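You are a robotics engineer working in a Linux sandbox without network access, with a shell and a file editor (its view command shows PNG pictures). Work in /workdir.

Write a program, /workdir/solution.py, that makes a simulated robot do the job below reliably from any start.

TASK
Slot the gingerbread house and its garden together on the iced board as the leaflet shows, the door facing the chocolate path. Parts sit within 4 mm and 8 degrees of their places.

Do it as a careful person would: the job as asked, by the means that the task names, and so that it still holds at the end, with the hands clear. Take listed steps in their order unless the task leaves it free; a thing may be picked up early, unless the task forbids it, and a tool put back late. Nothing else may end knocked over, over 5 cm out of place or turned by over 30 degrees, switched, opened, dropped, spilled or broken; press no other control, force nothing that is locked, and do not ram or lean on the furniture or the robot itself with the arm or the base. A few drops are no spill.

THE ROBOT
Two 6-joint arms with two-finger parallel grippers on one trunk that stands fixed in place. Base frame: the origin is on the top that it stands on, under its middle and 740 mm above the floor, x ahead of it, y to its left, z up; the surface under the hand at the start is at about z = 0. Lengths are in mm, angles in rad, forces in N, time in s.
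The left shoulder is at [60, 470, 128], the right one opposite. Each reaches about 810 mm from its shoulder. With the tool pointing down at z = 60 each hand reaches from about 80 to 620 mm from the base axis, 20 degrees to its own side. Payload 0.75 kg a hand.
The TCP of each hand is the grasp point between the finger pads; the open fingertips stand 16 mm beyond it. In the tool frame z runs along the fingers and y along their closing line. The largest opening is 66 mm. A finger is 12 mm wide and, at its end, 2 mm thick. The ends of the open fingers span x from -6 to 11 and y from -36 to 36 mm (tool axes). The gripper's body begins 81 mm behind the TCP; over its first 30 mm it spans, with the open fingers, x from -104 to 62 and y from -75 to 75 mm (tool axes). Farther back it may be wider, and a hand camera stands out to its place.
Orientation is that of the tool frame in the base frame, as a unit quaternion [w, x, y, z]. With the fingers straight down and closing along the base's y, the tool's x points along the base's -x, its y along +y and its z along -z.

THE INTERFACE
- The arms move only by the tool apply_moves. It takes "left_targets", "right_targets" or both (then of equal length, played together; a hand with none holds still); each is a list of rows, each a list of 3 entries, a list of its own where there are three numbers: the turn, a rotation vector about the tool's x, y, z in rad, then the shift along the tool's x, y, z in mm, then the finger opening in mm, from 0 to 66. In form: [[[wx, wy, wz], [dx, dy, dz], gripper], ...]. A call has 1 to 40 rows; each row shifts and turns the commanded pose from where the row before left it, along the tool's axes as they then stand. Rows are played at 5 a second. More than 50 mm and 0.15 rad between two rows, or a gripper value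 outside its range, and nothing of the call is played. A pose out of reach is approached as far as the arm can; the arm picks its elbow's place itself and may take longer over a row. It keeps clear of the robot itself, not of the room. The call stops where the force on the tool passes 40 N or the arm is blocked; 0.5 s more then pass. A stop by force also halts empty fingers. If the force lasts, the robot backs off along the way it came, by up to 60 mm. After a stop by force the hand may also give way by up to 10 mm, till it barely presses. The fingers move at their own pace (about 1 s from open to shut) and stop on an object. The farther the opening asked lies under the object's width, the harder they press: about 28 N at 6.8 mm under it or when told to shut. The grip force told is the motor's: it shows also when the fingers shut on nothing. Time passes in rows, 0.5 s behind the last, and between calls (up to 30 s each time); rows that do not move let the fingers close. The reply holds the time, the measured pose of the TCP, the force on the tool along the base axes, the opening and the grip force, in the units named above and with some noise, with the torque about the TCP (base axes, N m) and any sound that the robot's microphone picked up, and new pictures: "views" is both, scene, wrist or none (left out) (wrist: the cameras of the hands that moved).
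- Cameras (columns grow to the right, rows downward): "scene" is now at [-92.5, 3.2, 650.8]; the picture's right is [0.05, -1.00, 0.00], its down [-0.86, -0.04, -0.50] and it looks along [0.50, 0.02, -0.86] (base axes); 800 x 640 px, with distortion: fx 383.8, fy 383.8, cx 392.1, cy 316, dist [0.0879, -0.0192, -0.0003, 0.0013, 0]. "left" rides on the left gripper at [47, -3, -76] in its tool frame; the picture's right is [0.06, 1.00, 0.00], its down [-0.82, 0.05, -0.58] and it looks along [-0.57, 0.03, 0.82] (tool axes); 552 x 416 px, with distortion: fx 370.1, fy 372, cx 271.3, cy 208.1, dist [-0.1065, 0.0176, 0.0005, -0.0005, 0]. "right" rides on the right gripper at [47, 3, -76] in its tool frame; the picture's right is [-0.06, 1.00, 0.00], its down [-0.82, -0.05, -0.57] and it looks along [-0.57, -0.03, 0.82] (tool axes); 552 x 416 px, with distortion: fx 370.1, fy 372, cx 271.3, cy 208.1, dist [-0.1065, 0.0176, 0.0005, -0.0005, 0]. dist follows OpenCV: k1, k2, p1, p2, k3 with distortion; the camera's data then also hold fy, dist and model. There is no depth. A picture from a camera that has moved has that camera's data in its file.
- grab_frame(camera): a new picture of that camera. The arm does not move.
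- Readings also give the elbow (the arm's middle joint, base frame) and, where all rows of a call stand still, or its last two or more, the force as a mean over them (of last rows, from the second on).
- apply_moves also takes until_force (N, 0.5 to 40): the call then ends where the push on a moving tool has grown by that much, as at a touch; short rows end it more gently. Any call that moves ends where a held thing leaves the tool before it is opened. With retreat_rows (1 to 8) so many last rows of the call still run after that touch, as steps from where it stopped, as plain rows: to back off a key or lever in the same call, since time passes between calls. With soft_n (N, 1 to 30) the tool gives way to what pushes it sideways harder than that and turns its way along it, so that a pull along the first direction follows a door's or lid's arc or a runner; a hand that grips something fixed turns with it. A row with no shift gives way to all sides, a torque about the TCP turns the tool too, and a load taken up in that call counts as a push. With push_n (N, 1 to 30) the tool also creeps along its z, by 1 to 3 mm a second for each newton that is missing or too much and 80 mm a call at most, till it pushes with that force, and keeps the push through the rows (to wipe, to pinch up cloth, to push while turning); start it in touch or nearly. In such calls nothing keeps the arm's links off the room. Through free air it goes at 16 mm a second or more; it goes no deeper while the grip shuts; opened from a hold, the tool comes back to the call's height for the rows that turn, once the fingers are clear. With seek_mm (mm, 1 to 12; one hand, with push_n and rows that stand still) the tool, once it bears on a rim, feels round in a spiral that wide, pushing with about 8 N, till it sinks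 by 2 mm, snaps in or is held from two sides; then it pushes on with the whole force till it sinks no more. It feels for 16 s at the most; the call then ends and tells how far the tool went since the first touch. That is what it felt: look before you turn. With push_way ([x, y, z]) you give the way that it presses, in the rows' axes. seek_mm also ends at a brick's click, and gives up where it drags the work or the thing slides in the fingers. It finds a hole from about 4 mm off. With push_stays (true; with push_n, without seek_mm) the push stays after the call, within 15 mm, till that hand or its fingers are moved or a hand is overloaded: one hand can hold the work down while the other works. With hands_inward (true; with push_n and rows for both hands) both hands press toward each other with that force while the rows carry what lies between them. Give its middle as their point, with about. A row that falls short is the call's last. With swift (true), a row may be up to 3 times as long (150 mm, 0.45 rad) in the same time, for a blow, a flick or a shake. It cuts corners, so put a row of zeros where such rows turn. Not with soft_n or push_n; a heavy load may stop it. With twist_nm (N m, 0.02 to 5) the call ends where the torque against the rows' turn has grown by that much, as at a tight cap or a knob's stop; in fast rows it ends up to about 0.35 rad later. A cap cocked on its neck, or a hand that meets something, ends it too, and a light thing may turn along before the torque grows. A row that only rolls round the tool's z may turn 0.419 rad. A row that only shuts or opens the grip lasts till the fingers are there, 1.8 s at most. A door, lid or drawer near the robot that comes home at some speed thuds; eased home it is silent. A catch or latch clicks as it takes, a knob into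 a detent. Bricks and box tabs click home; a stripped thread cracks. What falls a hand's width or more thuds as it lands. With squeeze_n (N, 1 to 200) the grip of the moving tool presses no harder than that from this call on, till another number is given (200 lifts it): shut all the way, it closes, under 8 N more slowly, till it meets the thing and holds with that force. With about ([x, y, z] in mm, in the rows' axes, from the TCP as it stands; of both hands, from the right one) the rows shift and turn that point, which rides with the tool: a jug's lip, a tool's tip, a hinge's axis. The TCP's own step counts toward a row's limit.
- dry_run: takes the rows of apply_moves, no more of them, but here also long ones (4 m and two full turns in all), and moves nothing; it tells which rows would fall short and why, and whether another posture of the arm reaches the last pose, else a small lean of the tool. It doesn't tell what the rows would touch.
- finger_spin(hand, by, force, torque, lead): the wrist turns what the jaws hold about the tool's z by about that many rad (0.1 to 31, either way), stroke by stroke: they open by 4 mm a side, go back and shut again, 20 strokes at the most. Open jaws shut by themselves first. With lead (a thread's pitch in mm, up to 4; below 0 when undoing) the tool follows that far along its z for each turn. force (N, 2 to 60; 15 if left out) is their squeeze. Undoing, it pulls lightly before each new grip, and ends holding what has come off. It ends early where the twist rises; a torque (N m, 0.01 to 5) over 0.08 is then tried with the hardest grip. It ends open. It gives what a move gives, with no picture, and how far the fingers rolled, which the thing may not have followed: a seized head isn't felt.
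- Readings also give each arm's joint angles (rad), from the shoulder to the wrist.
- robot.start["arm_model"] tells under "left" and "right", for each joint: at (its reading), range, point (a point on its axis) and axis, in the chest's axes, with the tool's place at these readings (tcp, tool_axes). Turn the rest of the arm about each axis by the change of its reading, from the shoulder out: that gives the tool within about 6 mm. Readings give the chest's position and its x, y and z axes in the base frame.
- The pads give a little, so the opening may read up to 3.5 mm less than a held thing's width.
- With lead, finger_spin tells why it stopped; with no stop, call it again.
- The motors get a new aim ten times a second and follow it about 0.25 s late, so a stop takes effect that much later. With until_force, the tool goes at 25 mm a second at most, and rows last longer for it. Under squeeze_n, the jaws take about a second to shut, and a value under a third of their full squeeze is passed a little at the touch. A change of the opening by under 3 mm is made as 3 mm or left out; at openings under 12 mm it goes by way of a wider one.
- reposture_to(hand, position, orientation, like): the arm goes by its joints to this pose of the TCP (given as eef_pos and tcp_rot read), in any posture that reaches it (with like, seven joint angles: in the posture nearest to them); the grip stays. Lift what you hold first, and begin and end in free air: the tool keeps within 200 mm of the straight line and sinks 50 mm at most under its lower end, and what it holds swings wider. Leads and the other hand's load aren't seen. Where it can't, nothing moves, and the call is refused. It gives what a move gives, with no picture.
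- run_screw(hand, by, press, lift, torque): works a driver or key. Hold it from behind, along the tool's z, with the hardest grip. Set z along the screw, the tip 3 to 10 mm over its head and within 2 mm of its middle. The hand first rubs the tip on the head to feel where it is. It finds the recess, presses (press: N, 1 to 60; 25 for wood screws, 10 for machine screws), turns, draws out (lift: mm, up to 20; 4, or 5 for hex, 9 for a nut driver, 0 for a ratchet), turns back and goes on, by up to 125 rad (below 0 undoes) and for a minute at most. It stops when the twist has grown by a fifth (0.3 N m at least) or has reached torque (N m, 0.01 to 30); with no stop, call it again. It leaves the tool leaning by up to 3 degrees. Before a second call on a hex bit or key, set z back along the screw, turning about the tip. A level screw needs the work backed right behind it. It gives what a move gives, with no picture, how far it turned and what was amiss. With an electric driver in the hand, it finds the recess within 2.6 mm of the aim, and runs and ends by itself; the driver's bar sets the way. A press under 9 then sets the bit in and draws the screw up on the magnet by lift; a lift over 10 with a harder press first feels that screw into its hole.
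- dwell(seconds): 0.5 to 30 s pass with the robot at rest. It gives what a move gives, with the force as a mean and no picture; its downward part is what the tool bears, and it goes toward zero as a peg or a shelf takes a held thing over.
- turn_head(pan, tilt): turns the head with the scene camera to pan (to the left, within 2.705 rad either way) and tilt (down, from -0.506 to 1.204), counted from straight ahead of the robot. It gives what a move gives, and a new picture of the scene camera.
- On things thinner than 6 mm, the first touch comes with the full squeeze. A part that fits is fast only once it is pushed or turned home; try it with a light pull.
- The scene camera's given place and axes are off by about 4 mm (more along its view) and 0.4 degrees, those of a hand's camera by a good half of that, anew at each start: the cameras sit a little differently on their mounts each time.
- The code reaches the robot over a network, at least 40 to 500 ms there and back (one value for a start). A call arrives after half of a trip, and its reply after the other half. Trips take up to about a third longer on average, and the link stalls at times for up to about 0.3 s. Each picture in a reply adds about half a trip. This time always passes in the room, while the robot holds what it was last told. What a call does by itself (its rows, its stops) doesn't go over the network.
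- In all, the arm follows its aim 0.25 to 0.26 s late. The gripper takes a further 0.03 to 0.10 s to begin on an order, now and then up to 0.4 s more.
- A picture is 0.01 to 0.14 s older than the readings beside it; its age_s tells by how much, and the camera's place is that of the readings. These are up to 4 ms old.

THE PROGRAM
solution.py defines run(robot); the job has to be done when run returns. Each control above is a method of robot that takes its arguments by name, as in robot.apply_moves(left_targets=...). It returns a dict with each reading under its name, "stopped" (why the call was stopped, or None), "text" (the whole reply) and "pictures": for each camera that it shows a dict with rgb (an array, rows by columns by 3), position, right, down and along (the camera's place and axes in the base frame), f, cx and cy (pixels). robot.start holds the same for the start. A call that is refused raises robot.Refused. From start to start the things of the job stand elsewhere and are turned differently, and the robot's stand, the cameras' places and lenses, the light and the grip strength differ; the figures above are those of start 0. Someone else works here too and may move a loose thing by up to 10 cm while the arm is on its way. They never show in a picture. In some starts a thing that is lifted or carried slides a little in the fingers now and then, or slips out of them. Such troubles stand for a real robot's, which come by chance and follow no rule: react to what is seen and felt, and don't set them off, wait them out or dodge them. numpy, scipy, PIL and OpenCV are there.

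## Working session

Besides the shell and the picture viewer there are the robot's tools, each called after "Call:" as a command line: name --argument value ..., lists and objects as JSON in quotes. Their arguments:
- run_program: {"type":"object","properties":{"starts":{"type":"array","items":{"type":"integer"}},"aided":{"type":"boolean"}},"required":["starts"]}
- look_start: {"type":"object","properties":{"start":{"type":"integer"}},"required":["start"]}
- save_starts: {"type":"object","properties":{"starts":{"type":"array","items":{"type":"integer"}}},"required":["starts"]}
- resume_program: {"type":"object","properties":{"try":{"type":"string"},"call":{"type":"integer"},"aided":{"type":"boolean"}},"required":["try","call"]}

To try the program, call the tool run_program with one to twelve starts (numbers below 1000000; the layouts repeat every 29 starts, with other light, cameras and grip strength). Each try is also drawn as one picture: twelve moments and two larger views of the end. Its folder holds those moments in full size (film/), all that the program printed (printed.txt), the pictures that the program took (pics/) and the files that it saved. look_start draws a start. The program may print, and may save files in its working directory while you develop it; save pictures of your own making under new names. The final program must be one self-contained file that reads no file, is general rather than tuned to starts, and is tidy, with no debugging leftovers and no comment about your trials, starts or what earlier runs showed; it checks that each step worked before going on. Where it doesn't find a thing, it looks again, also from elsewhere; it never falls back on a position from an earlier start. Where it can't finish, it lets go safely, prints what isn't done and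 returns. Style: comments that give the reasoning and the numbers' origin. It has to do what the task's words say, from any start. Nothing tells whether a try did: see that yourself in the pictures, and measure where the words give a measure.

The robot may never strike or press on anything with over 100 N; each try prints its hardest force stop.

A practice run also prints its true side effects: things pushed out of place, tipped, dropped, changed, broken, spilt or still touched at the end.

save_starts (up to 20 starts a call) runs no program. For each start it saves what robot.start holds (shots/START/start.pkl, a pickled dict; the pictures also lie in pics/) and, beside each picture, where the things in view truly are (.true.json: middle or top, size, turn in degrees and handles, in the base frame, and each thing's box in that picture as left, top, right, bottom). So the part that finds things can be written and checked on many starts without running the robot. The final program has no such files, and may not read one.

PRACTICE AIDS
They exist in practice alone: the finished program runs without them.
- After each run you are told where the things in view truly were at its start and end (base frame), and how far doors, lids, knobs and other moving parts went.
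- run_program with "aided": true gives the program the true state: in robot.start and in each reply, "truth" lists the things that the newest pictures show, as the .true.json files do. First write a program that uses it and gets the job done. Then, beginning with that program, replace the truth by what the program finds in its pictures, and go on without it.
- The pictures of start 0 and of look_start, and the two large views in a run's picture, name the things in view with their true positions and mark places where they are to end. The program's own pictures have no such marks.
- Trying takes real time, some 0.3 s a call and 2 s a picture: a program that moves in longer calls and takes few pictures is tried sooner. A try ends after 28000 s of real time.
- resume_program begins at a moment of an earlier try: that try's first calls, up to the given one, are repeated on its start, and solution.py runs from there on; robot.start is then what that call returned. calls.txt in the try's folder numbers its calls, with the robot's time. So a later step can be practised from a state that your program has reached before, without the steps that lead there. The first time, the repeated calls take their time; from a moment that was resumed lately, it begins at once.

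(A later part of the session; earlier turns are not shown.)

```bash
cd /workdir; cat src/10_geometry.py src/20_shapes.py src/25_hand.py
```

```text
import collections
import contextlib
import copy
import functools
import itertools

import cv2
import numpy as np
from scipy.optimize import least_squares
from scipy.sparse.csgraph import dijkstra
from scipy.spatial.transform import Rotation

X, Y, Z = np.eye(3)
DEG = np.pi / 180


class Trouble(Exception):
    """A step did not work; the caller looks again and plans anew."""


class NoWay(Trouble):
    """No path was found, and nothing has moved."""


# --------------------------------------------------------------------------- geometry
# Poses are 4 x 4 matrices. Most helpers also take whole stacks of them.

def rot(axis, angle=1.0):
    v = np.asarray(axis, float) * np.asarray(angle, float)[..., None]
    return Rotation.from_rotvec(v.reshape(-1, 3)).as_matrix().reshape(v.shape + (3,))


def pose(rotation=np.eye(3), position=(0, 0, 0)):
    T = np.zeros(np.broadcast_shapes(np.shape(rotation)[:-2], np.shape(position)[:-1]) + (4, 4))
    T[..., :3, :3], T[..., :3, 3], T[..., 3, 3] = rotation, position, 1
    return T


def shift(position):
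    return pose(position=position)


def spin(axis, degrees):
    return pose(rot(axis, np.multiply(degrees, DEG)))


def level(x, y, z=0, yaw=0):
    """An upright pose; yaw is in degrees."""
    return shift((x, y, z)) @ spin(Z, yaw)


def flattened(T):
    """The pose set level on the table."""
    return level(T[0, 3], T[1, 3], 0, np.arctan2(T[1, 0], T[0, 0]) / DEG)


def twist(step):
    """The pose for a shift step[:3] and a rotation vector step[3:]."""
    return pose(rot(step[..., 3:]), step[..., :3])


def inverse(T):
    R = np.swapaxes(T[..., :3, :3], -1, -2)
    return pose(R, -(R @ T[..., :3, 3:])[..., 0])


def apply(T, points):
    moved = np.atleast_2d(points) @ np.swapaxes(T[..., :3, :3], -1, -2) + T[..., None, :3, 3]
    return moved if np.ndim(points) > 1 else moved[..., 0, :]


def norm(v):
    return np.linalg.norm(v, axis=-1)


def unit(v):
    return v / (norm(v)[..., None] + 1e-12)


def turn_of(T):
    return Rotation.from_matrix(T[..., :3, :3]).as_rotvec()


def axes_from(z, x):
    """The orientation with its z along z and its x toward x."""
    z = unit(np.asarray(z, float))
    y = unit(np.cross(z, x))
    return np.stack(np.broadcast_arrays(np.cross(y, z), y, z), -1)


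def grid(*ranges):
    return np.stack(np.meshgrid(*ranges, indexing="ij"), -1).reshape(-1, len(ranges)).astype(float)


# --------------------------------------------------------------------------- kinematics
# The figures are those of robot.start["arm_model"]. Joint angles are kept in the right
# arm's sense for both arms: waist, shoulder, elbow, forearm roll, wrist pitch, wrist roll.

SHOULDER = {"left": np.array([60., 470, 128]), "right": np.array([60., -470, 128])}
JOINT_SIGN = {"left": np.array([-1, 1, 1, -1, 1, -1]), "right": np.ones(6)}
UPPER_ARM, FOREARM, HAND = np.array([59.55, 0, 300]), 300., 200.
# Well inside the joints' ranges, and away from a straight elbow (0.2)
# and a straight wrist (0), where the robot's own solver would differ.
JOINT_LOW = np.array([-1.9, -0.8, 0.5, -2.85, 0.3, -2.9])
JOINT_HIGH = np.array([1.9, 1.1, 2.75, 2.85, 2.14, 2.9])


def links(side, q):
    """The frames of the upper arm, the forearm, the wrist and the tool, each with z along the link."""
    q = np.moveaxis(q, -1, 0)
    upper = pose(rot(Z, q[0]) @ rot(Y, q[1]), SHOULDER[side])
    fore = upper @ pose(rot(Y, q[2]) @ rot(Z, q[3]), UPPER_ARM)
    wrist = fore @ pose(rot(Y, q[4]), FOREARM * Z)
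    return upper, fore, wrist, wrist @ pose(rot(Z, q[5]), HAND * Z)


def forward(side, q):
    return links(side, q)[3]


def jacobian(side, q):
    upper, fore, wrist, tool = links(side, q)
    axes = np.array([Z, upper[:3, 1], upper[:3, 1], fore[:3, 2], wrist[:3, 1], tool[:3, 2]])
    points = np.array([frame[:3, 3] for frame in (upper, upper, fore, wrist, wrist, wrist)])
    return np.vstack([np.cross(axes, tool[:3, 3] - points).T, axes.T])


def solve_joints(side, T):
    """The elbow-up joint angles for a tool pose; for one that is too far the elbow comes out straight."""
    d = T[..., :3, 3] - HAND * T[..., :3, 2] - SHOULDER[side]
    upper, crook = norm(UPPER_ARM), np.arctan2(UPPER_ARM[0], UPPER_ARM[2])
    bend = np.arccos(np.clip((norm(d) ** 2 - upper ** 2 - FOREARM ** 2) / (2 * upper * FOREARM), -1, 1))
    waist, elbow = np.arctan2(d[..., 1], d[..., 0]), bend + crook
    shoulder = (np.arctan2(norm(d[..., :2]), d[..., 2]) - crook
                - np.arctan2(FOREARM * np.sin(bend), upper + FOREARM * np.cos(bend)))
    M = rot(Y, -shoulder - elbow) @ rot(Z, -waist) @ T[..., :3, :3]
    return np.stack([waist, shoulder, elbow, np.arctan2(M[..., 1, 2], M[..., 0, 2]),
                     np.arccos(np.clip(M[..., 2, 2], -1, 1)), np.arctan2(M[..., 2, 1], -M[..., 2, 0])], -1)


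def joint_room(q):
    """How far the tightest joint is from its limit; below 0 out of reach."""
    return np.minimum(q - JOINT_LOW, JOINT_HIGH - q).min(-1)


def read_tool(reply, side):
    w, x, y, z = reply[side + "_tcp_rot"]
    return pose(Rotation.from_quat([x, y, z, w]).as_matrix(), reply[side + "_eef_pos"])


def read_joints(reply, side):
    """The motors' angles. Each reading is rounded, so angles and tool pose are blended by their steps."""
    q = np.delete(reply[side + "_joint angles"], 2) * JOINT_SIGN[side]
    told, T = read_tool(reply, side), forward(side, q)
    weight = 1 / np.repeat([0.06, 0.0006, 0.0008], [3, 3, 6])
    gap = np.r_[told[:3, 3] - T[:3, 3], turn_of(told @ inverse(T)), np.zeros(6)]
    rows = np.vstack([jacobian(side, q), np.eye(6)])
    return q + np.linalg.lstsq(rows * weight[:, None], gap * weight, rcond=None)[0]


# --------------------------------------------------------------------------- shapes
# One model serves for seeing and for keeping clear. A shape has solids, which hide things
# and can be run into, and marks: points on the colour edges that a camera finds on it.

# A lollipop's stick is white, yet darker than the icing behind it, so its edges may go EITHER way.
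BROWN, WHITE, RED, GREEN, EITHER = range(5)
# Seen from outside, a mark's colour lies to the left of "along". The mark counts where "face"
# is turned to the camera by at least "least" (a cosine) and "back" is turned away, which makes
# it an outline. Piped icing is a tube, so its edge lies "radius" beside the point.
MARK = np.dtype([("point", float, 3), ("along", float, 3), ("face", float, 3), ("back", float, 3),
                 ("least", float), ("radius", float), ("colour", int)])
MARK_SPACING = 4.0


def rectangle(x0, x1, z0, z1):
    return np.array([(x0, z0), (x1, z0), (x1, z1), (x0, z1)], float)


def arc(x, z, radius, first, last, count):
    angles = np.linspace(first, last, count) * DEG
    return np.column_stack([x + radius * np.cos(angles), z + radius * np.sin(angles)])


def circle(x, z, radius, count=20):
    return arc(x, z, radius, 0, 360, count + 1)[:-1]


def mirrored(*pieces):
    """A whole outline from its right half, which is given from the bottom up."""
    half = np.vstack(pieces)
    return np.vstack([half, half[half[:, 0] > 1e-6][::-1] * (-1, 1)])


def closed(outline):
    return np.vstack([outline, outline[:1]])


def along_path(path, y):
    """Evenly spread points on a path in the x-z plane at depth y, and its direction at each."""
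    path = np.insert(np.asarray(path, float), 1, y, axis=1)
    steps = np.diff(path, axis=0)
    ends = np.cumsum(norm(steps))
    count = max(1, round(ends[-1] / MARK_SPACING))
    run = (np.arange(count) + 0.5) * ends[-1] / count
    leg = np.searchsorted(ends, run)
    way = unit(steps[leg])
    return path[leg + 1] - way * (ends[leg] - run)[:, None], way


class Profile:
    """The signed distance from a flat outline with holes, tabulated every half millimetre."""

    def __init__(self, outlines):
        self.origin = outlines[0].min(0) - 30
        size = np.ceil(2 * (outlines[0].max(0) + 30 - self.origin)).astype(int)
        inside = np.zeros(size[::-1], np.uint8)
        cv2.fillPoly(inside, [np.round(32 * (o - self.origin)).astype(np.int32) for o in outlines], 1, shift=4)
        outer, inner = (cv2.distanceTransform(m, cv2.DIST_L2, cv2.DIST_MASK_PRECISE) for m in (1 - inside, inside))
        self.table = (outer - np.maximum(inner - 1, 0)).T / 2

    def distance(self, points):
        index = np.clip(2 * (points - self.origin) + 0.5, 0, np.array(self.table.shape) - 1).astype(int)
        return self.table[index[..., 0], index[..., 1]]


class Solid:
    """A box, cut down to an outline seen from the front (x, z) and one seen from the side (y, z)."""

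    def __init__(self, low, high, front=None, side=None):
        self.middle, self.half = np.add(high, low) / 2, np.subtract(high, low) / 2
        self.radius, self.colour = norm(self.half), None
        self.profiles = [(Profile(o), axes) for o, axes in ((front, [0, 2]), (side, [1, 2])) if o is not None]

    def distance(self, points):
        out = np.abs(points - self.middle) - self.half
        d = norm(np.maximum(out, 0)) + np.minimum(out.max(-1), 0)
        for profile, axes in self.profiles:
            d = np.maximum(d, profile.distance(points[..., axes]))
        return d

    def hides(self, points, eye, margin):
        """Which of the sight lines from points to eye pass within margin of this solid. They
        end 20 mm early, since a hand's camera looks out of its own housing."""
        rays = eye - points - 20 * unit(eye - points) + 1e-9
        a, b = ((self.middle + s * (self.half + margin) - points) / rays for s in (-1, 1))
        enter, leave = np.minimum(a, b).max(1).clip(0), np.maximum(a, b).min(1).clip(None, 1)
        hit = enter < leave
        if self.profiles and hit.any():
            run = np.linspace(enter[hit], leave[hit], 12)[..., None]
            hit[hit] = (self.distance(points[hit] + run * rays[hit]) <= margin + 1e-6).any(0)
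        return hit


class Shape:
    """Drawn in the x-z plane, with y for the thickness; frame places what is drawn next."""

    def __init__(self, frame=np.eye(4)):
        self.frame, self.solids, self.marks = frame, [], np.zeros(0, MARK)
        self.skin = np.zeros((0, 3))

    def mark(self, point, along, face, back, colour, least=0.0, radius=0.0):
        new = np.zeros(len(point), MARK)
        new["point"], new["along"], new["face"], new["back"] = point, along, face, back
        new["colour"], new["least"], new["radius"] = colour, least, radius
        self.marks = np.concatenate([self.marks, moved_marks(new, self.frame)])

    def rim(self, point, face, side, colour):
        """Where two surfaces meet, which is an outline when just one of them shows."""
        self.mark(point, np.cross(face, side), face, side, colour)
        self.mark(point, np.cross(side, face), side, face, colour)

    def block(self, low, high, front=None, side=None):
        self.solids.append((Solid(low, high, front, side), self.frame))
        if front is None:
            self.skin = np.vstack([self.skin, apply(self.frame, grid(*zip(low, high)))])
        return self

    def plate(self, outline, y0=-4.0, y1=4.0, colour=BROWN, holes=()):
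        """A slab with this anticlockwise outline; biscuit is 8 mm thick."""
        (x0, z0), (x1, z1) = outline.min(0), outline.max(0)
        self.block((x0, y0, z0), (x1, y1, z1), [outline, *holes])
        self.solids[-1][0].colour = colour
        inner = grid(np.arange(x0 + 6, x1, 12), [y0, y1], np.arange(z0 + 6, z1, 12))
        skin = [inner[self.solids[-1][0].distance(inner) < 0.1]]
        for ring in [outline] + [hole[::-1] for hole in holes]:
            for y, face in ((y0, -Y), (y1, Y)):
                point, way = along_path(closed(ring), y)
                self.rim(point, face, np.cross(Y, way), colour)
                skin += [point[::2], np.insert(ring, 1, y, axis=1)[::1 + len(ring) // 40]]
            ways = unit(np.insert(np.diff(closed(ring), axis=0), 1, 0, axis=1))
            ys = np.arange(y0 + MARK_SPACING / 2, y1, MARK_SPACING)
            for (x, z), before, after in zip(ring, np.roll(ways, 1, 0), ways):
                if np.cross(after, before)[1] > 0.01:
                    point = grid([x], ys, [z])
                    self.mark(point, -Y, np.cross(Y, before), np.cross(Y, after), colour)
                    self.mark(point, Y, np.cross(Y, after), np.cross(Y, before), colour)
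        self.skin = np.vstack([self.skin, apply(self.frame, np.vstack(skin))])
        return self

    def paint(self, path, colour, depths=(-4.0, 4.0)):
        """The edge of a patch that lies to the left of path, on the faces at these depths."""
        for y in depths:
            point, way = along_path(path, y)
            self.mark(point, -np.sign(y) * way, np.sign(y) * Y, 0, colour, least=0.25)
        return self

    def icing(self, path, radius=1.2, depths=(-4.4, 4.4), colour=WHITE):
        for y, sense in itertools.product(depths, (-1, 1)):
            point, way = along_path(path, y)
            self.mark(point, sense * way, np.sign(y) * Y, 0, colour, least=0.25 * (y != 0), radius=radius)
        return self

    def middle(self):
        return (self.skin.min(0) + self.skin.max(0)) / 2


def joined(things, T):
    """One shape, at T, for things that are sought together."""
    whole = Shape()
    whole.marks = np.concatenate([moved_marks(thing.shape.marks, inverse(T) @ thing.T) for thing in things])
    whole.solids = [solid for thing in things for solid in thing.solids(inverse(T) @ thing.T)]
    whole.skin = whole.marks["point"]
    return whole


def moved_marks(marks, T):
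    marks = marks.copy()
    marks["point"] = apply(T, marks["point"])
    for field in ("along", "face", "back"):
        marks[field] = marks[field] @ T[:3, :3].T
    return marks


# --------------------------------------------------------------------------- the kit
# Sizes were measured in close, rectified pictures of each part. A part's origin is the
# middle of its foot; except for the roof panel, each looks the same from both sides.

SLOPE = 36.0                # degrees of the roof
APEX = 117.0                # height of a gable
FLAT = spin(X, -90)         # lays a drawing down, so that its z becomes y and its -y is up


def wall_shape():
    shape = Shape().plate(mirrored([(62, 0), (62, 92), (47.3, 92), (45.2, 84), (45.2, 48.5), (35.2, 48.5),
                                    (35.2, 84), (32.7, 92)]))
    x = np.arange(-31, 31.1, 1)
    shape.icing(np.column_stack([x, 21 + 3 * np.cos(2 * np.pi * x / 15.5)]))
    return shape.paint(closed(rectangle(-17.2, 17.2, 34.8, 67.2)), WHITE, (-4.4, 4.4))


def gable_shape(door):
    def under_apex(down, out):
        c, s = np.cos(SLOPE * DEG), np.sin(SLOPE * DEG)
        return np.column_stack([down * c + out * s, APEX - down * s + out * c])

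    peg = under_apex(30.9 + np.array([8, 8, 4.5, -4.5, -8, -8]), np.array([0, 10, 16, 16, 10, 0]))
    side = [(37.7, 0), (40.4, 8), (40.4, 38), (49.6, 38), (49.6, 8), (52.3, 0), (65, 0), (65, 69.8), *peg, (0, APEX)]
    if door:
        shape = Shape().plate(mirrored(arc(0, 33.5, 15, 90, 0, 5), [(15, 0)], side))
        shape.icing(np.vstack([[(19, 12)], arc(0, 34, 19, 0, 180, 13), [(-19, 12)]]))
    else:
        shape = Shape().plate(mirrored(side), holes=[circle(0, 50, 15.5, 6)])
        shape.icing(closed(circle(0, 50, 20)))
    return shape


def roof_shape():
    """Its origin is under the middle of the ridge edge; x runs down the slope and z out of it."""
    shape = Shape(FLAT).plate(rectangle(0, 92, -70, 70), -8, 0,
                              holes=[rectangle(21, 39.3, y - 4.9, y + 4.9) for y in (-40, 40)])
    shape.plate(circle(50, 0, 10), -21, -8, RED).plate(circle(50, 0, 7.6), -28, -26, RED)
    y = np.arange(-66.6, 66.7, 1.11)
    for cusp, crest, phase in ((7, 17.5, 0), (48.5, 58.3, 11.1), (63, 73.3, 0), (78.3, 88.3, 11.1)):
        row = np.column_stack([cusp + (crest - cusp) * np.abs(np.sin(np.pi * (y - phase) / 22.2)), y])
        shape.icing(row, depths=[-8.4])
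    return shape.icing([(1.8, -68), (1.8, 68)], 2.0, [-8.4])


def chimney_shape():
    shape = Shape().plate(mirrored([(0, 10.5), (15.2, 0), (19, 0), (19, 41.5)]), -14, 14)
    for z in (15.7, 25.7, 35.7):
        shape.icing([(-17, z), (17, z)], 1.0, (-14.2, 14.2))
    shape.frame = FLAT
    shape.plate(rectangle(-19, 19, -14, 14), -46, -41.5, WHITE)
    return shape.paint(closed(rectangle(-11, 11, -7, 7))[::-1], WHITE, [-46])


def tree_shape():
    tiers = [(25, 20.3), (12.7, 44.3), (20, 44.3), (9, 66.3), (14.3, 66.3), (0, 95)]
    shape = Shape().plate(mirrored([(12, 0), (12, 20.3)], tiers))
    shape.paint(closed(mirrored([(23.4, 21.3), (11.1, 45.3), (18.4, 45.3), (7.4, 67.3), (12.7, 67.3), (0, 92.8)])), GREEN)
    return shape.icing([(-14.7, 31.7), (0, 27.7), (14.7, 31.7)]).icing([(-10.7, 54.7), (0, 50.7), (10.7, 54.7)])


def snowman_shape():
    shape = Shape().plate(mirrored([(12, 0)], arc(0, 34, 20.8, -54.8, 58, 10), arc(0, 62, 14.8, -30, 42, 6),
                                   [(15, 72), (15, 76.7), (9, 76.7), (9, 91)]))
    for radius, z, first, last in ((19.8, 34, -90, 50), (13.8, 62, -35, 45)):
        shape.paint(arc(0, z, radius, first, last, 12), WHITE)
        shape.paint(arc(0, z, radius, 180 - last, 180 - first, 12), WHITE)
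    return shape.paint(closed(rectangle(-12.5, 12.5, 49.7, 53.3)), RED)


def man_shape():
    shape = Shape().plate(mirrored([(12, 0), (12, 12.3), (21.8, 12.3), (21.8, 20), (20, 22), (12.3, 41), (12.3, 52.3)],
                                   arc(21, 58.7, 6.3, -90, 90, 5), [(6, 65)], arc(0, 79.2, 12.3, -60, 90, 9)),
                          holes=[np.array([(-6, 20.5), (6, 20.5), (0, 30.5)])])
    for sense in (-1, 1):
        shape.icing(np.multiply([(5.5, 24.7), (10.5, 28.7), (13, 25), (18, 30)], (sense, 1)), 1.0)
    return shape


def lollipop_shape():
    """The disc is bevelled down to the white swirl on its faces."""
    shape = Shape().plate(circle(0, 58, 15, 28), -3.2, 3.2, RED)
    for y, arm in itertools.product((-4.6, 4.6), (58, 178, 298)):
        swirl = [arc(0, 58, r, arm - 30 * (r - 8), 0, 1)[0] for r in np.arange(6, 12.1, 0.5)]
        shape.icing(np.multiply(swirl, (-np.sign(y), 1)), 0.8, [y])
    shape.block((-13, -4.5, 45), (13, 4.5, 71), [circle(0, 58, 13)]).block((-3.25, -3.25, 0), (3.25, 3.25, 44))
    shape.skin = np.vstack([shape.skin, grid([-2.3, 2.3], [-2.3, 2.3], np.arange(7, 43, 7))])
    round_foot = rot(Z, np.arange(16) * np.pi / 8) @ X
    shape.rim(3.25 * round_foot, -Z, round_foot, EITHER)
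    return shape.icing([(0, 0), (0, 42)], 3.25, [0], EITHER)


def fence_shape():
    tips = [(x, 42 if step % 2 else 50) for step, x in enumerate(np.arange(0, 37, 7.2))][::-1]
    shape = Shape().plate(mirrored([(26, 0), (26, 12.3), (36, 12.3)], tips))
    for x in np.arange(-2, 3) * 14.4:
        shape.paint(closed(mirrored([(4.9, 14.5), (4.9, 42), (0, 47.3)]) + (x, 0)), WHITE)
    return shape


# The board's origin is on the table under its middle; the chocolate path runs toward -y.
BOARD_TOP, SLOT_DEPTH = 26.0, 12.0
BEVEL = 2.4                 # how far down a slot's mouth narrows, by 2 mm all round


def board_shape():
    shape = Shape().block((-150, -120, 0), (150, 120, BOARD_TOP))
    shape.frame = FLAT
    for sense in (-1, 1):
        for x, y, width, length in ((45, 35, 12.6, 129), (116, 60, 29, 12.5), (112, -45, 29, 12.5), (98, -100, 57, 12.6)):
            mouth = rectangle(-width / 2, width / 2, -length / 2, length / 2) + (sense * x, y)
            shape.paint(closed(mouth)[::-1], WHITE, [-BOARD_TOP])
        shape.paint(closed(circle(sense * 36, -75, 5.7))[::-1], WHITE, [-BOARD_TOP])
    for x, y in ((0, -26), (2, -46), (-2, -66), (2, -86), (0, -105)):
        shape.paint(closed(circle(x, y, 6.9))[::-1], WHITE, [-BOARD_TOP - 0.5])
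    return shape


def stand_shape(x0, x1, y0, y1):
    """The rack or the tray: an 18 mm wooden slab, a little lighter than the shaded table round it."""
    shape = Shape().block((x0, y0, 0), (x1, y1, 18))
    shape.frame = FLAT
    corners = closed(rectangle(x0, x1, y0, y1))
    for a, b in zip(corners, corners[1:]):
        shape.paint([a + 12 * unit(b - a), b - 12 * unit(b - a)], WHITE, [-18])
    return shape


def leaflet_shape():
    """An A3 tent card that leans back by 30 degrees, with its title and its plan view printed dark."""
    shape = Shape().block((-210, 0, 0), (210, 297, 257), side=[np.array([(0, 0), (297, 0), (148.5, 257)])])
    shape.frame = spin(X, -30)
    shape.paint(closed(rectangle(-210, 210, 0, 297)), WHITE, [-0.1])
    for patch in ((-197, 103, 274, 294), (81, 167, 11, 80), (101, 147, 35, 75)):
        shape.paint(closed(rectangle(*patch))[::-1], WHITE, [-0.1])
    return shape


# --------------------------------------------------------------------------- the robot's body
# Rows of z, x from, x to, y from, y to in the tool's axes, from the task's figures and from
# pictures that each hand took of the other. A finger's y counts from its inner face.

FINGER = [(16, 0, 10.5, 0, 2), (0, -6, 14, 0, 8.7), (-48, -30, 30, 0, 28), (-81, -30, 30, 0, 28)]
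PALM = [[(-76, -30, 30, -75, 75), (-105, -30, 30, -75, 75)],        # the fingers' rail
        [(-77, 44, 62, -22, 22), (-100, 30, 66, -22, 22)],          # the camera
        [(-95, -100, -30, -22, 22), (-142, -118, -30, -22, 22)],    # the block opposite
        [(-105, -42, 30, -35, 35), (-165, -42, 30, -35, 35)]]       # the motor
PINCH = np.array([5.0, 0, 9])       # the fingers' faces meet at a slight angle, so they hold near their tips
FINGER_TIP = np.array([(0, 0, 16), (10.5, 0, 16)])
LINK_RADIUS = 48.0


def loft(rows):
    """The solid for such rows, and balls (x, y, z, radius) on its skin: fine at the fingertips, coarser behind."""
    z, x0, x1, y0, y1 = np.array(rows, float)[::-1].T
    front, side = (np.column_stack([np.r_[b, a[::-1]], np.r_[z, z[::-1]]]) for a, b in ((x0, x1), (y0, y1)))
    solid = Solid((x0.min(), y0.min(), z[0]), (x1.max(), y1.max(), z[-1]), [front], [side])
    balls, height = [], z[-1]
    while True:
        spacing = min(3.5 + 0.12 * (16 - height), 16)
        a, b, c, d = (np.interp(height, z, v) for v in (x0, x1, y0, y1))
        layer = grid(np.linspace(a, b, round((b - a) / spacing + 0.4) + 1),
                     np.linspace(c, d, round((d - c) / spacing + 0.4) + 1), [height], [0.4 * (spacing - 3.5)])
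        rim = np.isin(layer[:, 0], (a, b)) | np.isin(layer[:, 1], (c, d))
        balls.append(layer[rim | (height == z[-1])])
        if height == z[0]:
            return solid, np.vstack(balls)
        height = max(height - spacing, z[0])


FINGER_SOLID, FINGER_BALLS = loft(FINGER)
PALM_SOLIDS, PALM_BALLS = zip(*map(loft, PALM))
# The palm is known less well than the fingers, so its balls are 4 mm fatter.
HAND_BALLS = np.vstack([FINGER_BALLS, FINGER_BALLS * (1, -1, 1, 1), np.vstack(PALM_BALLS) + (0, 0, 0, 4)])
HAND_SLIDE = np.outer(np.repeat([0.5, -0.5, 0], [len(FINGER_BALLS)] * 2 + [sum(map(len, PALM_BALLS))]), Y)
LINK_SOLIDS = [Solid((-40, -45, -30), (100, 45, 340)), Solid((-42, -45, -35), (42, 45, 335)),
               Solid((-42, -45, -35), (42, 45, 50))]
LINK_BALLS = [np.linspace(UPPER_ARM / 2, UPPER_ARM, 4), np.linspace(0 * Z, FOREARM * Z, 8)[1:], np.array([35 * Z])]


def hand_solids(tool, opening):
    fingers = [(FINGER_SOLID, tool @ np.diag([1., sense, 1, 1]) @ shift(opening / 2 * Y)) for sense in (1, -1)]
    return fingers + [(solid, tool) for solid in PALM_SOLIDS]


def hand_at(T, opening):
    """The middles of the hand's balls for each of these tool poses and openings."""
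    return (HAND_BALLS[:, :3] + np.multiply.outer(opening, HAND_SLIDE)) @ np.swapaxes(T[:, :3, :3], 1, 2) + T[:, None, :3, 3]


def arm_solids(side, q, opening):
    *frames, tool = links(side, q)
    return list(zip(LINK_SOLIDS, frames)) + hand_solids(tool, opening)
```

```bash
cd /workdir; cat src/40_room.py
```

```text
# --------------------------------------------------------------------------- the room

class Kind:
    """What is known of one sort of part: its shape, how it can rest, and where it can be pinched.
    A pinch is a point, the line along which the fingers close, the width there and a cost."""

    def __init__(self, shape, faces=(), pinches=(), rests=(np.eye(4), FLAT), stable=None, twin_sides=True, red_spot=None):
        self.shape, self.rests, self.stable = shape, rests, stable or rests       # it is set down in the stable ones only
        self.can_lie, self.foot = np.ptp(shape.skin[:, 1]) < 10, np.ptp(shape.skin[shape.skin[:, 2] < 10, 0])
        self.heft = np.prod(np.sort(np.ptp(shape.skin, axis=0))[1:]) / 12000       # about 1 for a wall
        self.spot, self.colour = (shape.middle(), BROWN) if red_spot is None else (np.array(red_spot), RED)
        self.turns = spin(Z, [0, 180] if twin_sides else [0])
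        self.pinches = [((x, 0, z), Y, 8.0, 0.0) for x, z in faces] + list(pinches)

    def lies(self, T):
        return self.can_lie and abs(T[2, 2]) < 0.7


def both_sides(*points):
    return [(sense * x, z) for x, z in points for sense in (-1, 1)]


def across(x, z, width):
    """A pinch on the rim, for a part that lies flat. It holds less surely than one on the faces."""
    return (x, 0, z), X, width, 1.5


GABLE_GRIPS = dict(faces=[(0, 98), (0, 85)] + both_sides((22, 84), (42, 66), (52, 50), (28, 12)),
                   pinches=[across(-57.3, 28, 15.4), across(57.3, 28, 15.4)])
KINDS = {
    "wall": Kind(wall_shape(), [(0, 74), (0, 60), (0, 16)] + both_sides((20, 72), (45, 30)),
                 [across(-53.3, 60, 17.4), across(53.3, 60, 17.4)]),
    "door gable": Kind(gable_shape(True), **GABLE_GRIPS),
    "window gable": Kind(gable_shape(False), **GABLE_GRIPS),
    "roof panel": Kind(roof_shape(), rests=[np.eye(4), spin(Y, 155), spin(Y, -158)], stable=[np.eye(4)], twin_sides=False,
                       pinches=[((50, 0, z), rot(Z, angle * DEG) @ X, 20, cost)
                                for angle in range(0, 180, 30) for z, cost in ((17, 0), (20, 0.5))]
                       + [((x, y, 4), Z, 8, 3) for x, y in ((16, 0), (76, 0), (46, -55), (46, 55))]),
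    "chimney": Kind(chimney_shape(), rests=[np.eye(4), FLAT, spin(Y, 90), spin(X, 180)],
                    stable=[np.eye(4), FLAT, spin(Y, 90)],
                    pinches=[((0, 0, z), way, width, 0) for z in (30, 22) for way, width in ((Y, 28), (X, 38))]),
    "tree": Kind(tree_shape(), [(0, 76), (0, 54), (0, 32), (0, 11)], [across(0, 10, 24), across(0, 45, 40), across(0, 67, 28.6)]),
    "man": Kind(man_shape(), [(0, 78), (0, 58), (0, 42), (0, 10)], [across(0, 46, 24.6), across(0, 79, 24.6)]),
    "snowman": Kind(snowman_shape(), [(0, 78), (0, 62), (0, 36), (0, 12)], [across(0, 34, 41.6), across(0, 62, 29.6)]),
    "lollipop": Kind(lollipop_shape(), red_spot=(0, 0, 58), stable=[FLAT],
                     rests=[spin(X, lean) @ spin(Z, roll) for lean in range(40, 125, 16) for roll in range(0, 180, 30)],
                     pinches=[((x, 0, 60), Y, 9, abs(x) / 12) for x in (0, -12, 12)]
                     + [((0, 0, 58), rot(Y, angle * DEG) @ X, 30, 0.7 + abs(angle) / 60) for angle in (-45, -22, 0, 22, 45)]
                     + [((0, 0, z), rot(Z, angle * DEG) @ X, 6.5, cost)
                        for angle in (0, 15, 45, 90, 135, 165) for z, cost in ((33, 0.7), (15, 1.5))]),
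    "fence": Kind(fence_shape(), [(0, 33), (0, 12)] + both_sides((20, 30)), [across(0, 6, 52)]),
}

# The kit comes packed: which part stands in which slot (x, y) of the rack and the tray.
RACK_SLOTS = [("wall", 0, -100), ("wall", 0, -50), ("door gable", 0, 0), ("window gable", 0, 50),
              ("snowman", 120, -100), ("man", 120, -50), ("tree", 120, 0), ("tree", 120, 50)]
TRAY_SLOTS = [("fence", 0, 0), ("fence", 0, 50)]
TRAY_HOLES = [(-27, -55), (25, -55)]
SLOT_FLOOR = 8.0
LOOSE = ["roof panel", "roof panel", "chimney", "lollipop", "lollipop"]
TABLE = (60, 620, -560, 560)        # the part of the table that the hands can work on
FOUND = 0.42                        # support from which a thing counts as seen; plain wood gives 0.1 to 0.3


class Place:
    """Where a part belongs, in the board's axes. It goes in along its own z, from depth mm up; entry mm
    before the end, point (its own axes) has to find the way. Anchors are the places and spots that it sits on."""

    def __init__(self, name, T, depth=SLOT_DEPTH, point=(0, 0, 0), anchors=(), entry=None, flat=False):
        self.name, self.T, self.point, self.anchors = name, T, np.array(point, float), anchors
        self.depth, self.entry, self.flat, self.part = depth, entry or depth, flat, None

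    def up(self, goal):
        return Z if self.flat else goal[:3, 2]

    def bearers(self):
        return [anchor.part for anchor, _ in self.anchors if anchor.part]

    def ready(self):
        return len(self.bearers()) == len(self.anchors)

    def goal(self, board):
        """Its pose in the room, moved along with the anchors: they have some play in their own slots."""
        if not self.anchors or not self.ready():
            return board.T @ self.T
        spots = np.array([spot for _, spot in self.anchors], float)
        moved = np.array([apply(place.part.local @ inverse(place.T), spot) for place, spot in self.anchors])
        span, middle = spots[1] - spots[0], spots.mean(0)
        turn = np.cross(span, moved[1] - moved[0])[2] / (span @ span)
        return board.T @ pose(rot(Z, turn), (*moved.mean(0)[:2], middle[2])) @ shift(-middle) @ self.T

    def miss(self, part, board):
        """How far the part is from this place: mm at its middle or its foot, and degrees."""
        errors = inverse(board.T @ self.T) @ part.T @ part.kind.turns
        error = errors[norm(turn_of(errors)).argmin()]
        points = np.array([part.shape.middle(), self.point])
        return norm(apply(error, points) - points).max(), norm(turn_of(error)) / DEG

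    def done(self, board):
        return self.part is not None and np.less(self.miss(self.part, board), (4, 8)).all()


def leaflet_steps():
    """The leaflet's nine steps. The slots were measured on the board, which they are marked out on."""
    def in_slots(name, *spots, yaw=0):
        return [Place(name, level(x, y, BOARD_TOP - SLOT_DEPTH, yaw)) for x, y in spots]

    walls = in_slots("wall", (-45, 35), (45, 35), yaw=90)
    gables = [Place(name, level(0, y, BOARD_TOP), 80, (0, 0, 40), [(wall, (wall.T[0, 3], y, 80)) for wall in walls], 42)
              for name, y in (("door gable", -5), ("window gable", 75))]
    roofs = [Place("roof panel", level(0, 35, BOARD_TOP + APEX, yaw) @ spin(Y, SLOPE) @ shift(X), 16, (30, 0, 0),
                   [(gable, (x, gable.T[1, 3], 130)) for gable in gables]) for yaw, x in ((0, 30), (180, -30))]
    chimney = Place("chimney", level(0, 35, 142.6), 10, (0, 0, 5), [(roof, (0, y, 148)) for roof, y in zip(roofs, (-35, 105))])
    return [walls, gables, roofs, [chimney], in_slots("tree", (-116, 60), (116, 60)),
            in_slots("man", (-112, -45)) + in_slots("snowman", (112, -45)),
            in_slots("lollipop", (-36, -75), (36, -75)), in_slots("fence", (-98, -100), (98, -100))]


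class Part(Thing):
    def __init__(self, name, T=np.eye(4), parent=None):
        super().__init__(name, KINDS[name].shape, T, parent)
        self.kind, self.place, self.known = KINDS[name], None, False

    def holder(self):
        return self.parent if isinstance(self.parent, Arm) else None


class Room:
    """Where everything is thought to be."""

    def __init__(self):
        self.board, self.leaflet = Thing("board", board_shape()), Thing("leaflet", leaflet_shape())
        self.rack = Thing("rack", stand_shape(-78, 163, -130, 80))
        self.tray = Thing("tray", stand_shape(-50, 210, -156, 77))
        self.fittings, self.rough = [], set()       # those found so far, and those seen only from afar
        self.shoves = []                            # the ways in which the tray has been pushed
        self.slots = [(name, level(x, y, SLOT_FLOOR), stand) for stand, slots in
                      ((self.rack, RACK_SLOTS), (self.tray, TRAY_SLOTS)) for name, x, y in slots]
        self.parts = [Part(*slot) for slot in self.slots] + [Part(name) for name in LOOSE]
        self.steps = leaflet_steps()
        self.places = list(itertools.chain(*self.steps))
        self.slots += [(place.name, place.T, self.board) for place in self.places]
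        self.slots += [("lollipop", level(x, y, SLOT_FLOOR, yaw), self.tray) for x, y in TRAY_HOLES for yaw in range(0, 180, 15)]

    def things(self, *without):
        return [thing for thing in self.fittings + [p for p in self.parts if p.known] if thing not in without]

    def riders(self, stand):
        return [part for part in self.parts if part.parent is stand]

    def put_in_order(self):
        """Within a step the place farther from the tray goes first, so that the nearer one can serve as a stopover."""
        for step in self.steps:
            step.sort(key=lambda place: -(self.board.T @ place.T)[:2, 3].sum())
        self.places = list(itertools.chain(*self.steps))

    def forerunners(self, place):
        """The parts that will be built in before this place's turn."""
        return [Part(other.name, self.board.T @ other.T) for other in self.places[:self.places.index(place)]]

    def bears(self, place):
        return any(anchor is place and other.part for other in self.places for anchor, _ in other.anchors)

    def free_slots(self, part):
        """Where the part can stand in the garden for a while; a round hole takes it at any turn."""
        stops = []
        for place in self.places:
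            slack = KINDS[place.name].foot - part.kind.foot
            if place.name == part.name == "lollipop":
                stops += list(place.T @ spin(Z, np.arange(0, 180, 30)))
            elif not place.anchors and part.kind.can_lie and part.kind.foot > 20 and -1 < slack < 30:
                spare = max(round(slack / 2) - 3, 0)
                stops += [place.T @ shift(along * X) for along in {0, -spare, spare}]
        stops = np.reshape(stops, (-1, 4, 4))
        stops = stops[overlap(part.shape, shift(SLOT_DEPTH * Z) @ self.board.T @ stops, self.things(part, self.board)) < -3]
        return [Place(part.name, T) for T in stops]

    def in_the_way(self, part):
        """Whether a loose part lies on the board or so near that the garden would hem it in."""
        near = gaps(apply(part.T, part.shape.skin)[None], 0, self.board.solids())[0] < 30
        return bool(part.holder()) or near and part.kind.lies(part.T)

    def relief(self, without):
        """A function for the height of what lies under points: a stand, the board, a flat part or the table."""
        xs, ys = np.arange(TABLE[0] - 90, TABLE[1] + 90, 2), np.arange(TABLE[2] - 90, TABLE[3] + 90, 2)
        heights = np.zeros((len(xs), len(ys)))
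        for thing in self.things(without, self.leaflet):
            points = apply(thing.T, thing.shape.skin)
            if points[:, 2].max() < 50:
                top = np.median(points[points[:, 2] > np.median(points[:, 2]) - 0.1, 2])
                cover = np.zeros(heights.shape, np.uint8)
                cv2.fillConvexPoly(cover, cv2.convexHull(np.int32((points[:, 1::-1] - (ys[0], xs[0])) / 2)), 1)
                heights = np.maximum(heights, cv2.erode(cover, np.ones((5, 5))) * top)
        limit = np.array(heights.shape) - 1
        return lambda at: heights[tuple(np.moveaxis(np.clip((at[..., :2] - (xs[0], ys[0])) / 2, 0, limit).astype(int), -1, 0))]

    def suspects(self, view):
        """Patches of biscuit brown or sweet red that nothing known accounts for, largest first: points 15 mm over the table."""
        patches = view.discounting(self.things()).patches([BROWN, RED])
        _, _, sizes, middles = cv2.connectedComponentsWithStats(cv2.morphologyEx(patches, cv2.MORPH_CLOSE, np.ones((3, 3))))
        rays = np.column_stack([(middles - view.centre) / view.focal, np.ones(len(middles))]) @ view.T[:3, :3].T
        depths = (15 - view.T[2, 3]) / np.minimum(rays[:, 2], -1e-3)
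        points, areas = view.T[:3, 3] + rays * depths[:, None], sizes[:, cv2.CC_STAT_AREA] * (depths / view.focal[0]) ** 2
        # A sweet on a wall covers some 40 square mm, a lollipop's disc 250 to 700.
        keep = (areas > 130) & (points[:, :2] > TABLE[::2]).all(1) & (points[:, :2] < TABLE[1::2]).all(1)
        keep &= ~hidden(points - 30 * X, view.T[:3, 3], self.leaflet.solids(), 0)
        keep[0] = False
        return points[keep][np.argsort(-areas[keep])]

    def pick(self, part, arm):
        self.lose(part)
        part.ride(arm)
        part.known, arm.load = True, part

    def lose(self, part):
        if part.place:
            part.place.part = part.place = None
        part.ride(None)
        part.known = False

    def note(self, part):
        """Notes what a part that is at rest rides on, and the place that it sits in."""
        self.lose(part)
        part.known = True
        if part.kind.lies(part.T):      # pictures from above leave some mm of doubt about its height; the ground does not
            skin = apply(part.T, part.shape.skin)
            height = (skin[:, 2] - self.relief(part)(skin)).min()
            part.T = shift(-height * (abs(height) < 8) * Z) @ part.T
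        for stand in (self.board, self.rack, self.tray):
            if stand.shape.solids[0][0].distance(apply(inverse(stand.T), part.middle() * (1, 1, 0))) < 1:
                part.ride(stand)
        for place in self.places:
            if place.name == part.name and not place.part and np.less(place.miss(part, self.board), (15, 20)).all():
                part.place, place.part = place, part

    def group(self, thing):
        """A fitting with all that is slotted into it as one thing, and the other things."""
        members = [thing] + [part for part in self.riders(thing) if part.place or part.name not in LOOSE]
        return Thing(thing.name, joined(members, thing.T), thing.T), self.things(*members)

    def refit(self, views, thing):
        """Follows a small shift of a fitting, if that plainly suits the pictures better, and tells if it was seen."""
        group, others = self.group(thing)
        before = joint_support(views, group, others)
        after = locate(views, group, others, Doubt(group, group.T, (3, 3, 0.05), (0.02, 0.02, 1)))
        if after > max(FOUND, before + 0.05):
            thing.T = flattened(group.T)
        return max(before, after) > FOUND

    def seek_fitting(self, views, thing, spots, yaws):
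        """Seeks a fitting at all these spots and turns, and tells if it was seen."""
        group, others = self.group(thing)
        poses = (shift(spots)[:, None] @ spin(Z, yaws)).reshape(-1, 4, 4)
        seen = hunt([view.discounting(others) for view in views], group, others, poses, (4, 4, 1), (0.2, 0.2, 2), 8) > 0.3
        if seen:
            thing.T = flattened(group.T)
        return seen

    def find_fitting(self, view, thing):
        """Finds the board, the leaflet or a stand in an overview, and tells if its place is known.
        A stand is told by what it carries; when it is empty, it no longer matters."""
        riders = [part for part in self.riders(thing) if part.name not in LOOSE]
        stand = thing in (self.rack, self.tray)
        if thing in self.fittings and (self.refit([view], thing) or stand and not riders):
            return True
        step = 4.5 if stand else 8.5
        spots = grid(np.arange(TABLE[0], TABLE[1] + 60, step), np.arange(*TABLE[2:], step), [0])
        if stand:
            spots = spots[view.discounting(self.group(thing)[1]).near_patch(spots + 30 * Z, BROWN, 20)]
        if self.seek_fitting([view], thing, spots, np.arange(0, 360, 5) if thing is self.board else np.arange(-135, -44, 3.5)):
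            self.fittings += [thing] * (thing not in self.fittings)
            self.rough.add(thing)
            for part in riders:
                part.known = True
        return thing in self.fittings

    def find_part(self, views, part, near, radius):
        """Seeks a part within radius of near, in any way that it can have come to rest, and tells its score."""
        views, ground, kind = [view.discounting(self.things(part)) for view in views], self.relief(part), part.kind

        def plausible(points):
            near_colour = [view.near_patch(points, kind.colour, 10 if kind.can_lie else 22) for view in views]
            return np.all(near_colour, 0) | (part.name == "chimney")        # from above, that shows only its white cap

        spots = grid(*2 * [np.arange(-radius, radius, 4)], [0]) + (*near[:2], 0)
        spots = spots[np.any([plausible(spots + height * Z) for height in (5, 20, 35, 50, 65)], 0)]
        poses = [np.array([part.T] + [stand.T @ T for name, T, stand in self.slots if name == part.name])]
        for turned in (spin(Z, np.arange(0, 360, 9))[:, None] @ np.array(kind.rests) @ shift(-kind.spot)).reshape(-1, 4, 4):
            feet = spots[:, None] + apply(turned, part.shape.skin[::1 + len(part.shape.skin) // 30])
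            settled = spots + Z * (ground(feet) - feet[..., 2]).max(1)[:, None]
            poses.append(shift(settled) @ turned)
        poses = np.concatenate(poses)
        return hunt(views, part, self.things(part), poses[plausible(apply(poses, kind.spot))], 2.5, 6, 11)
```

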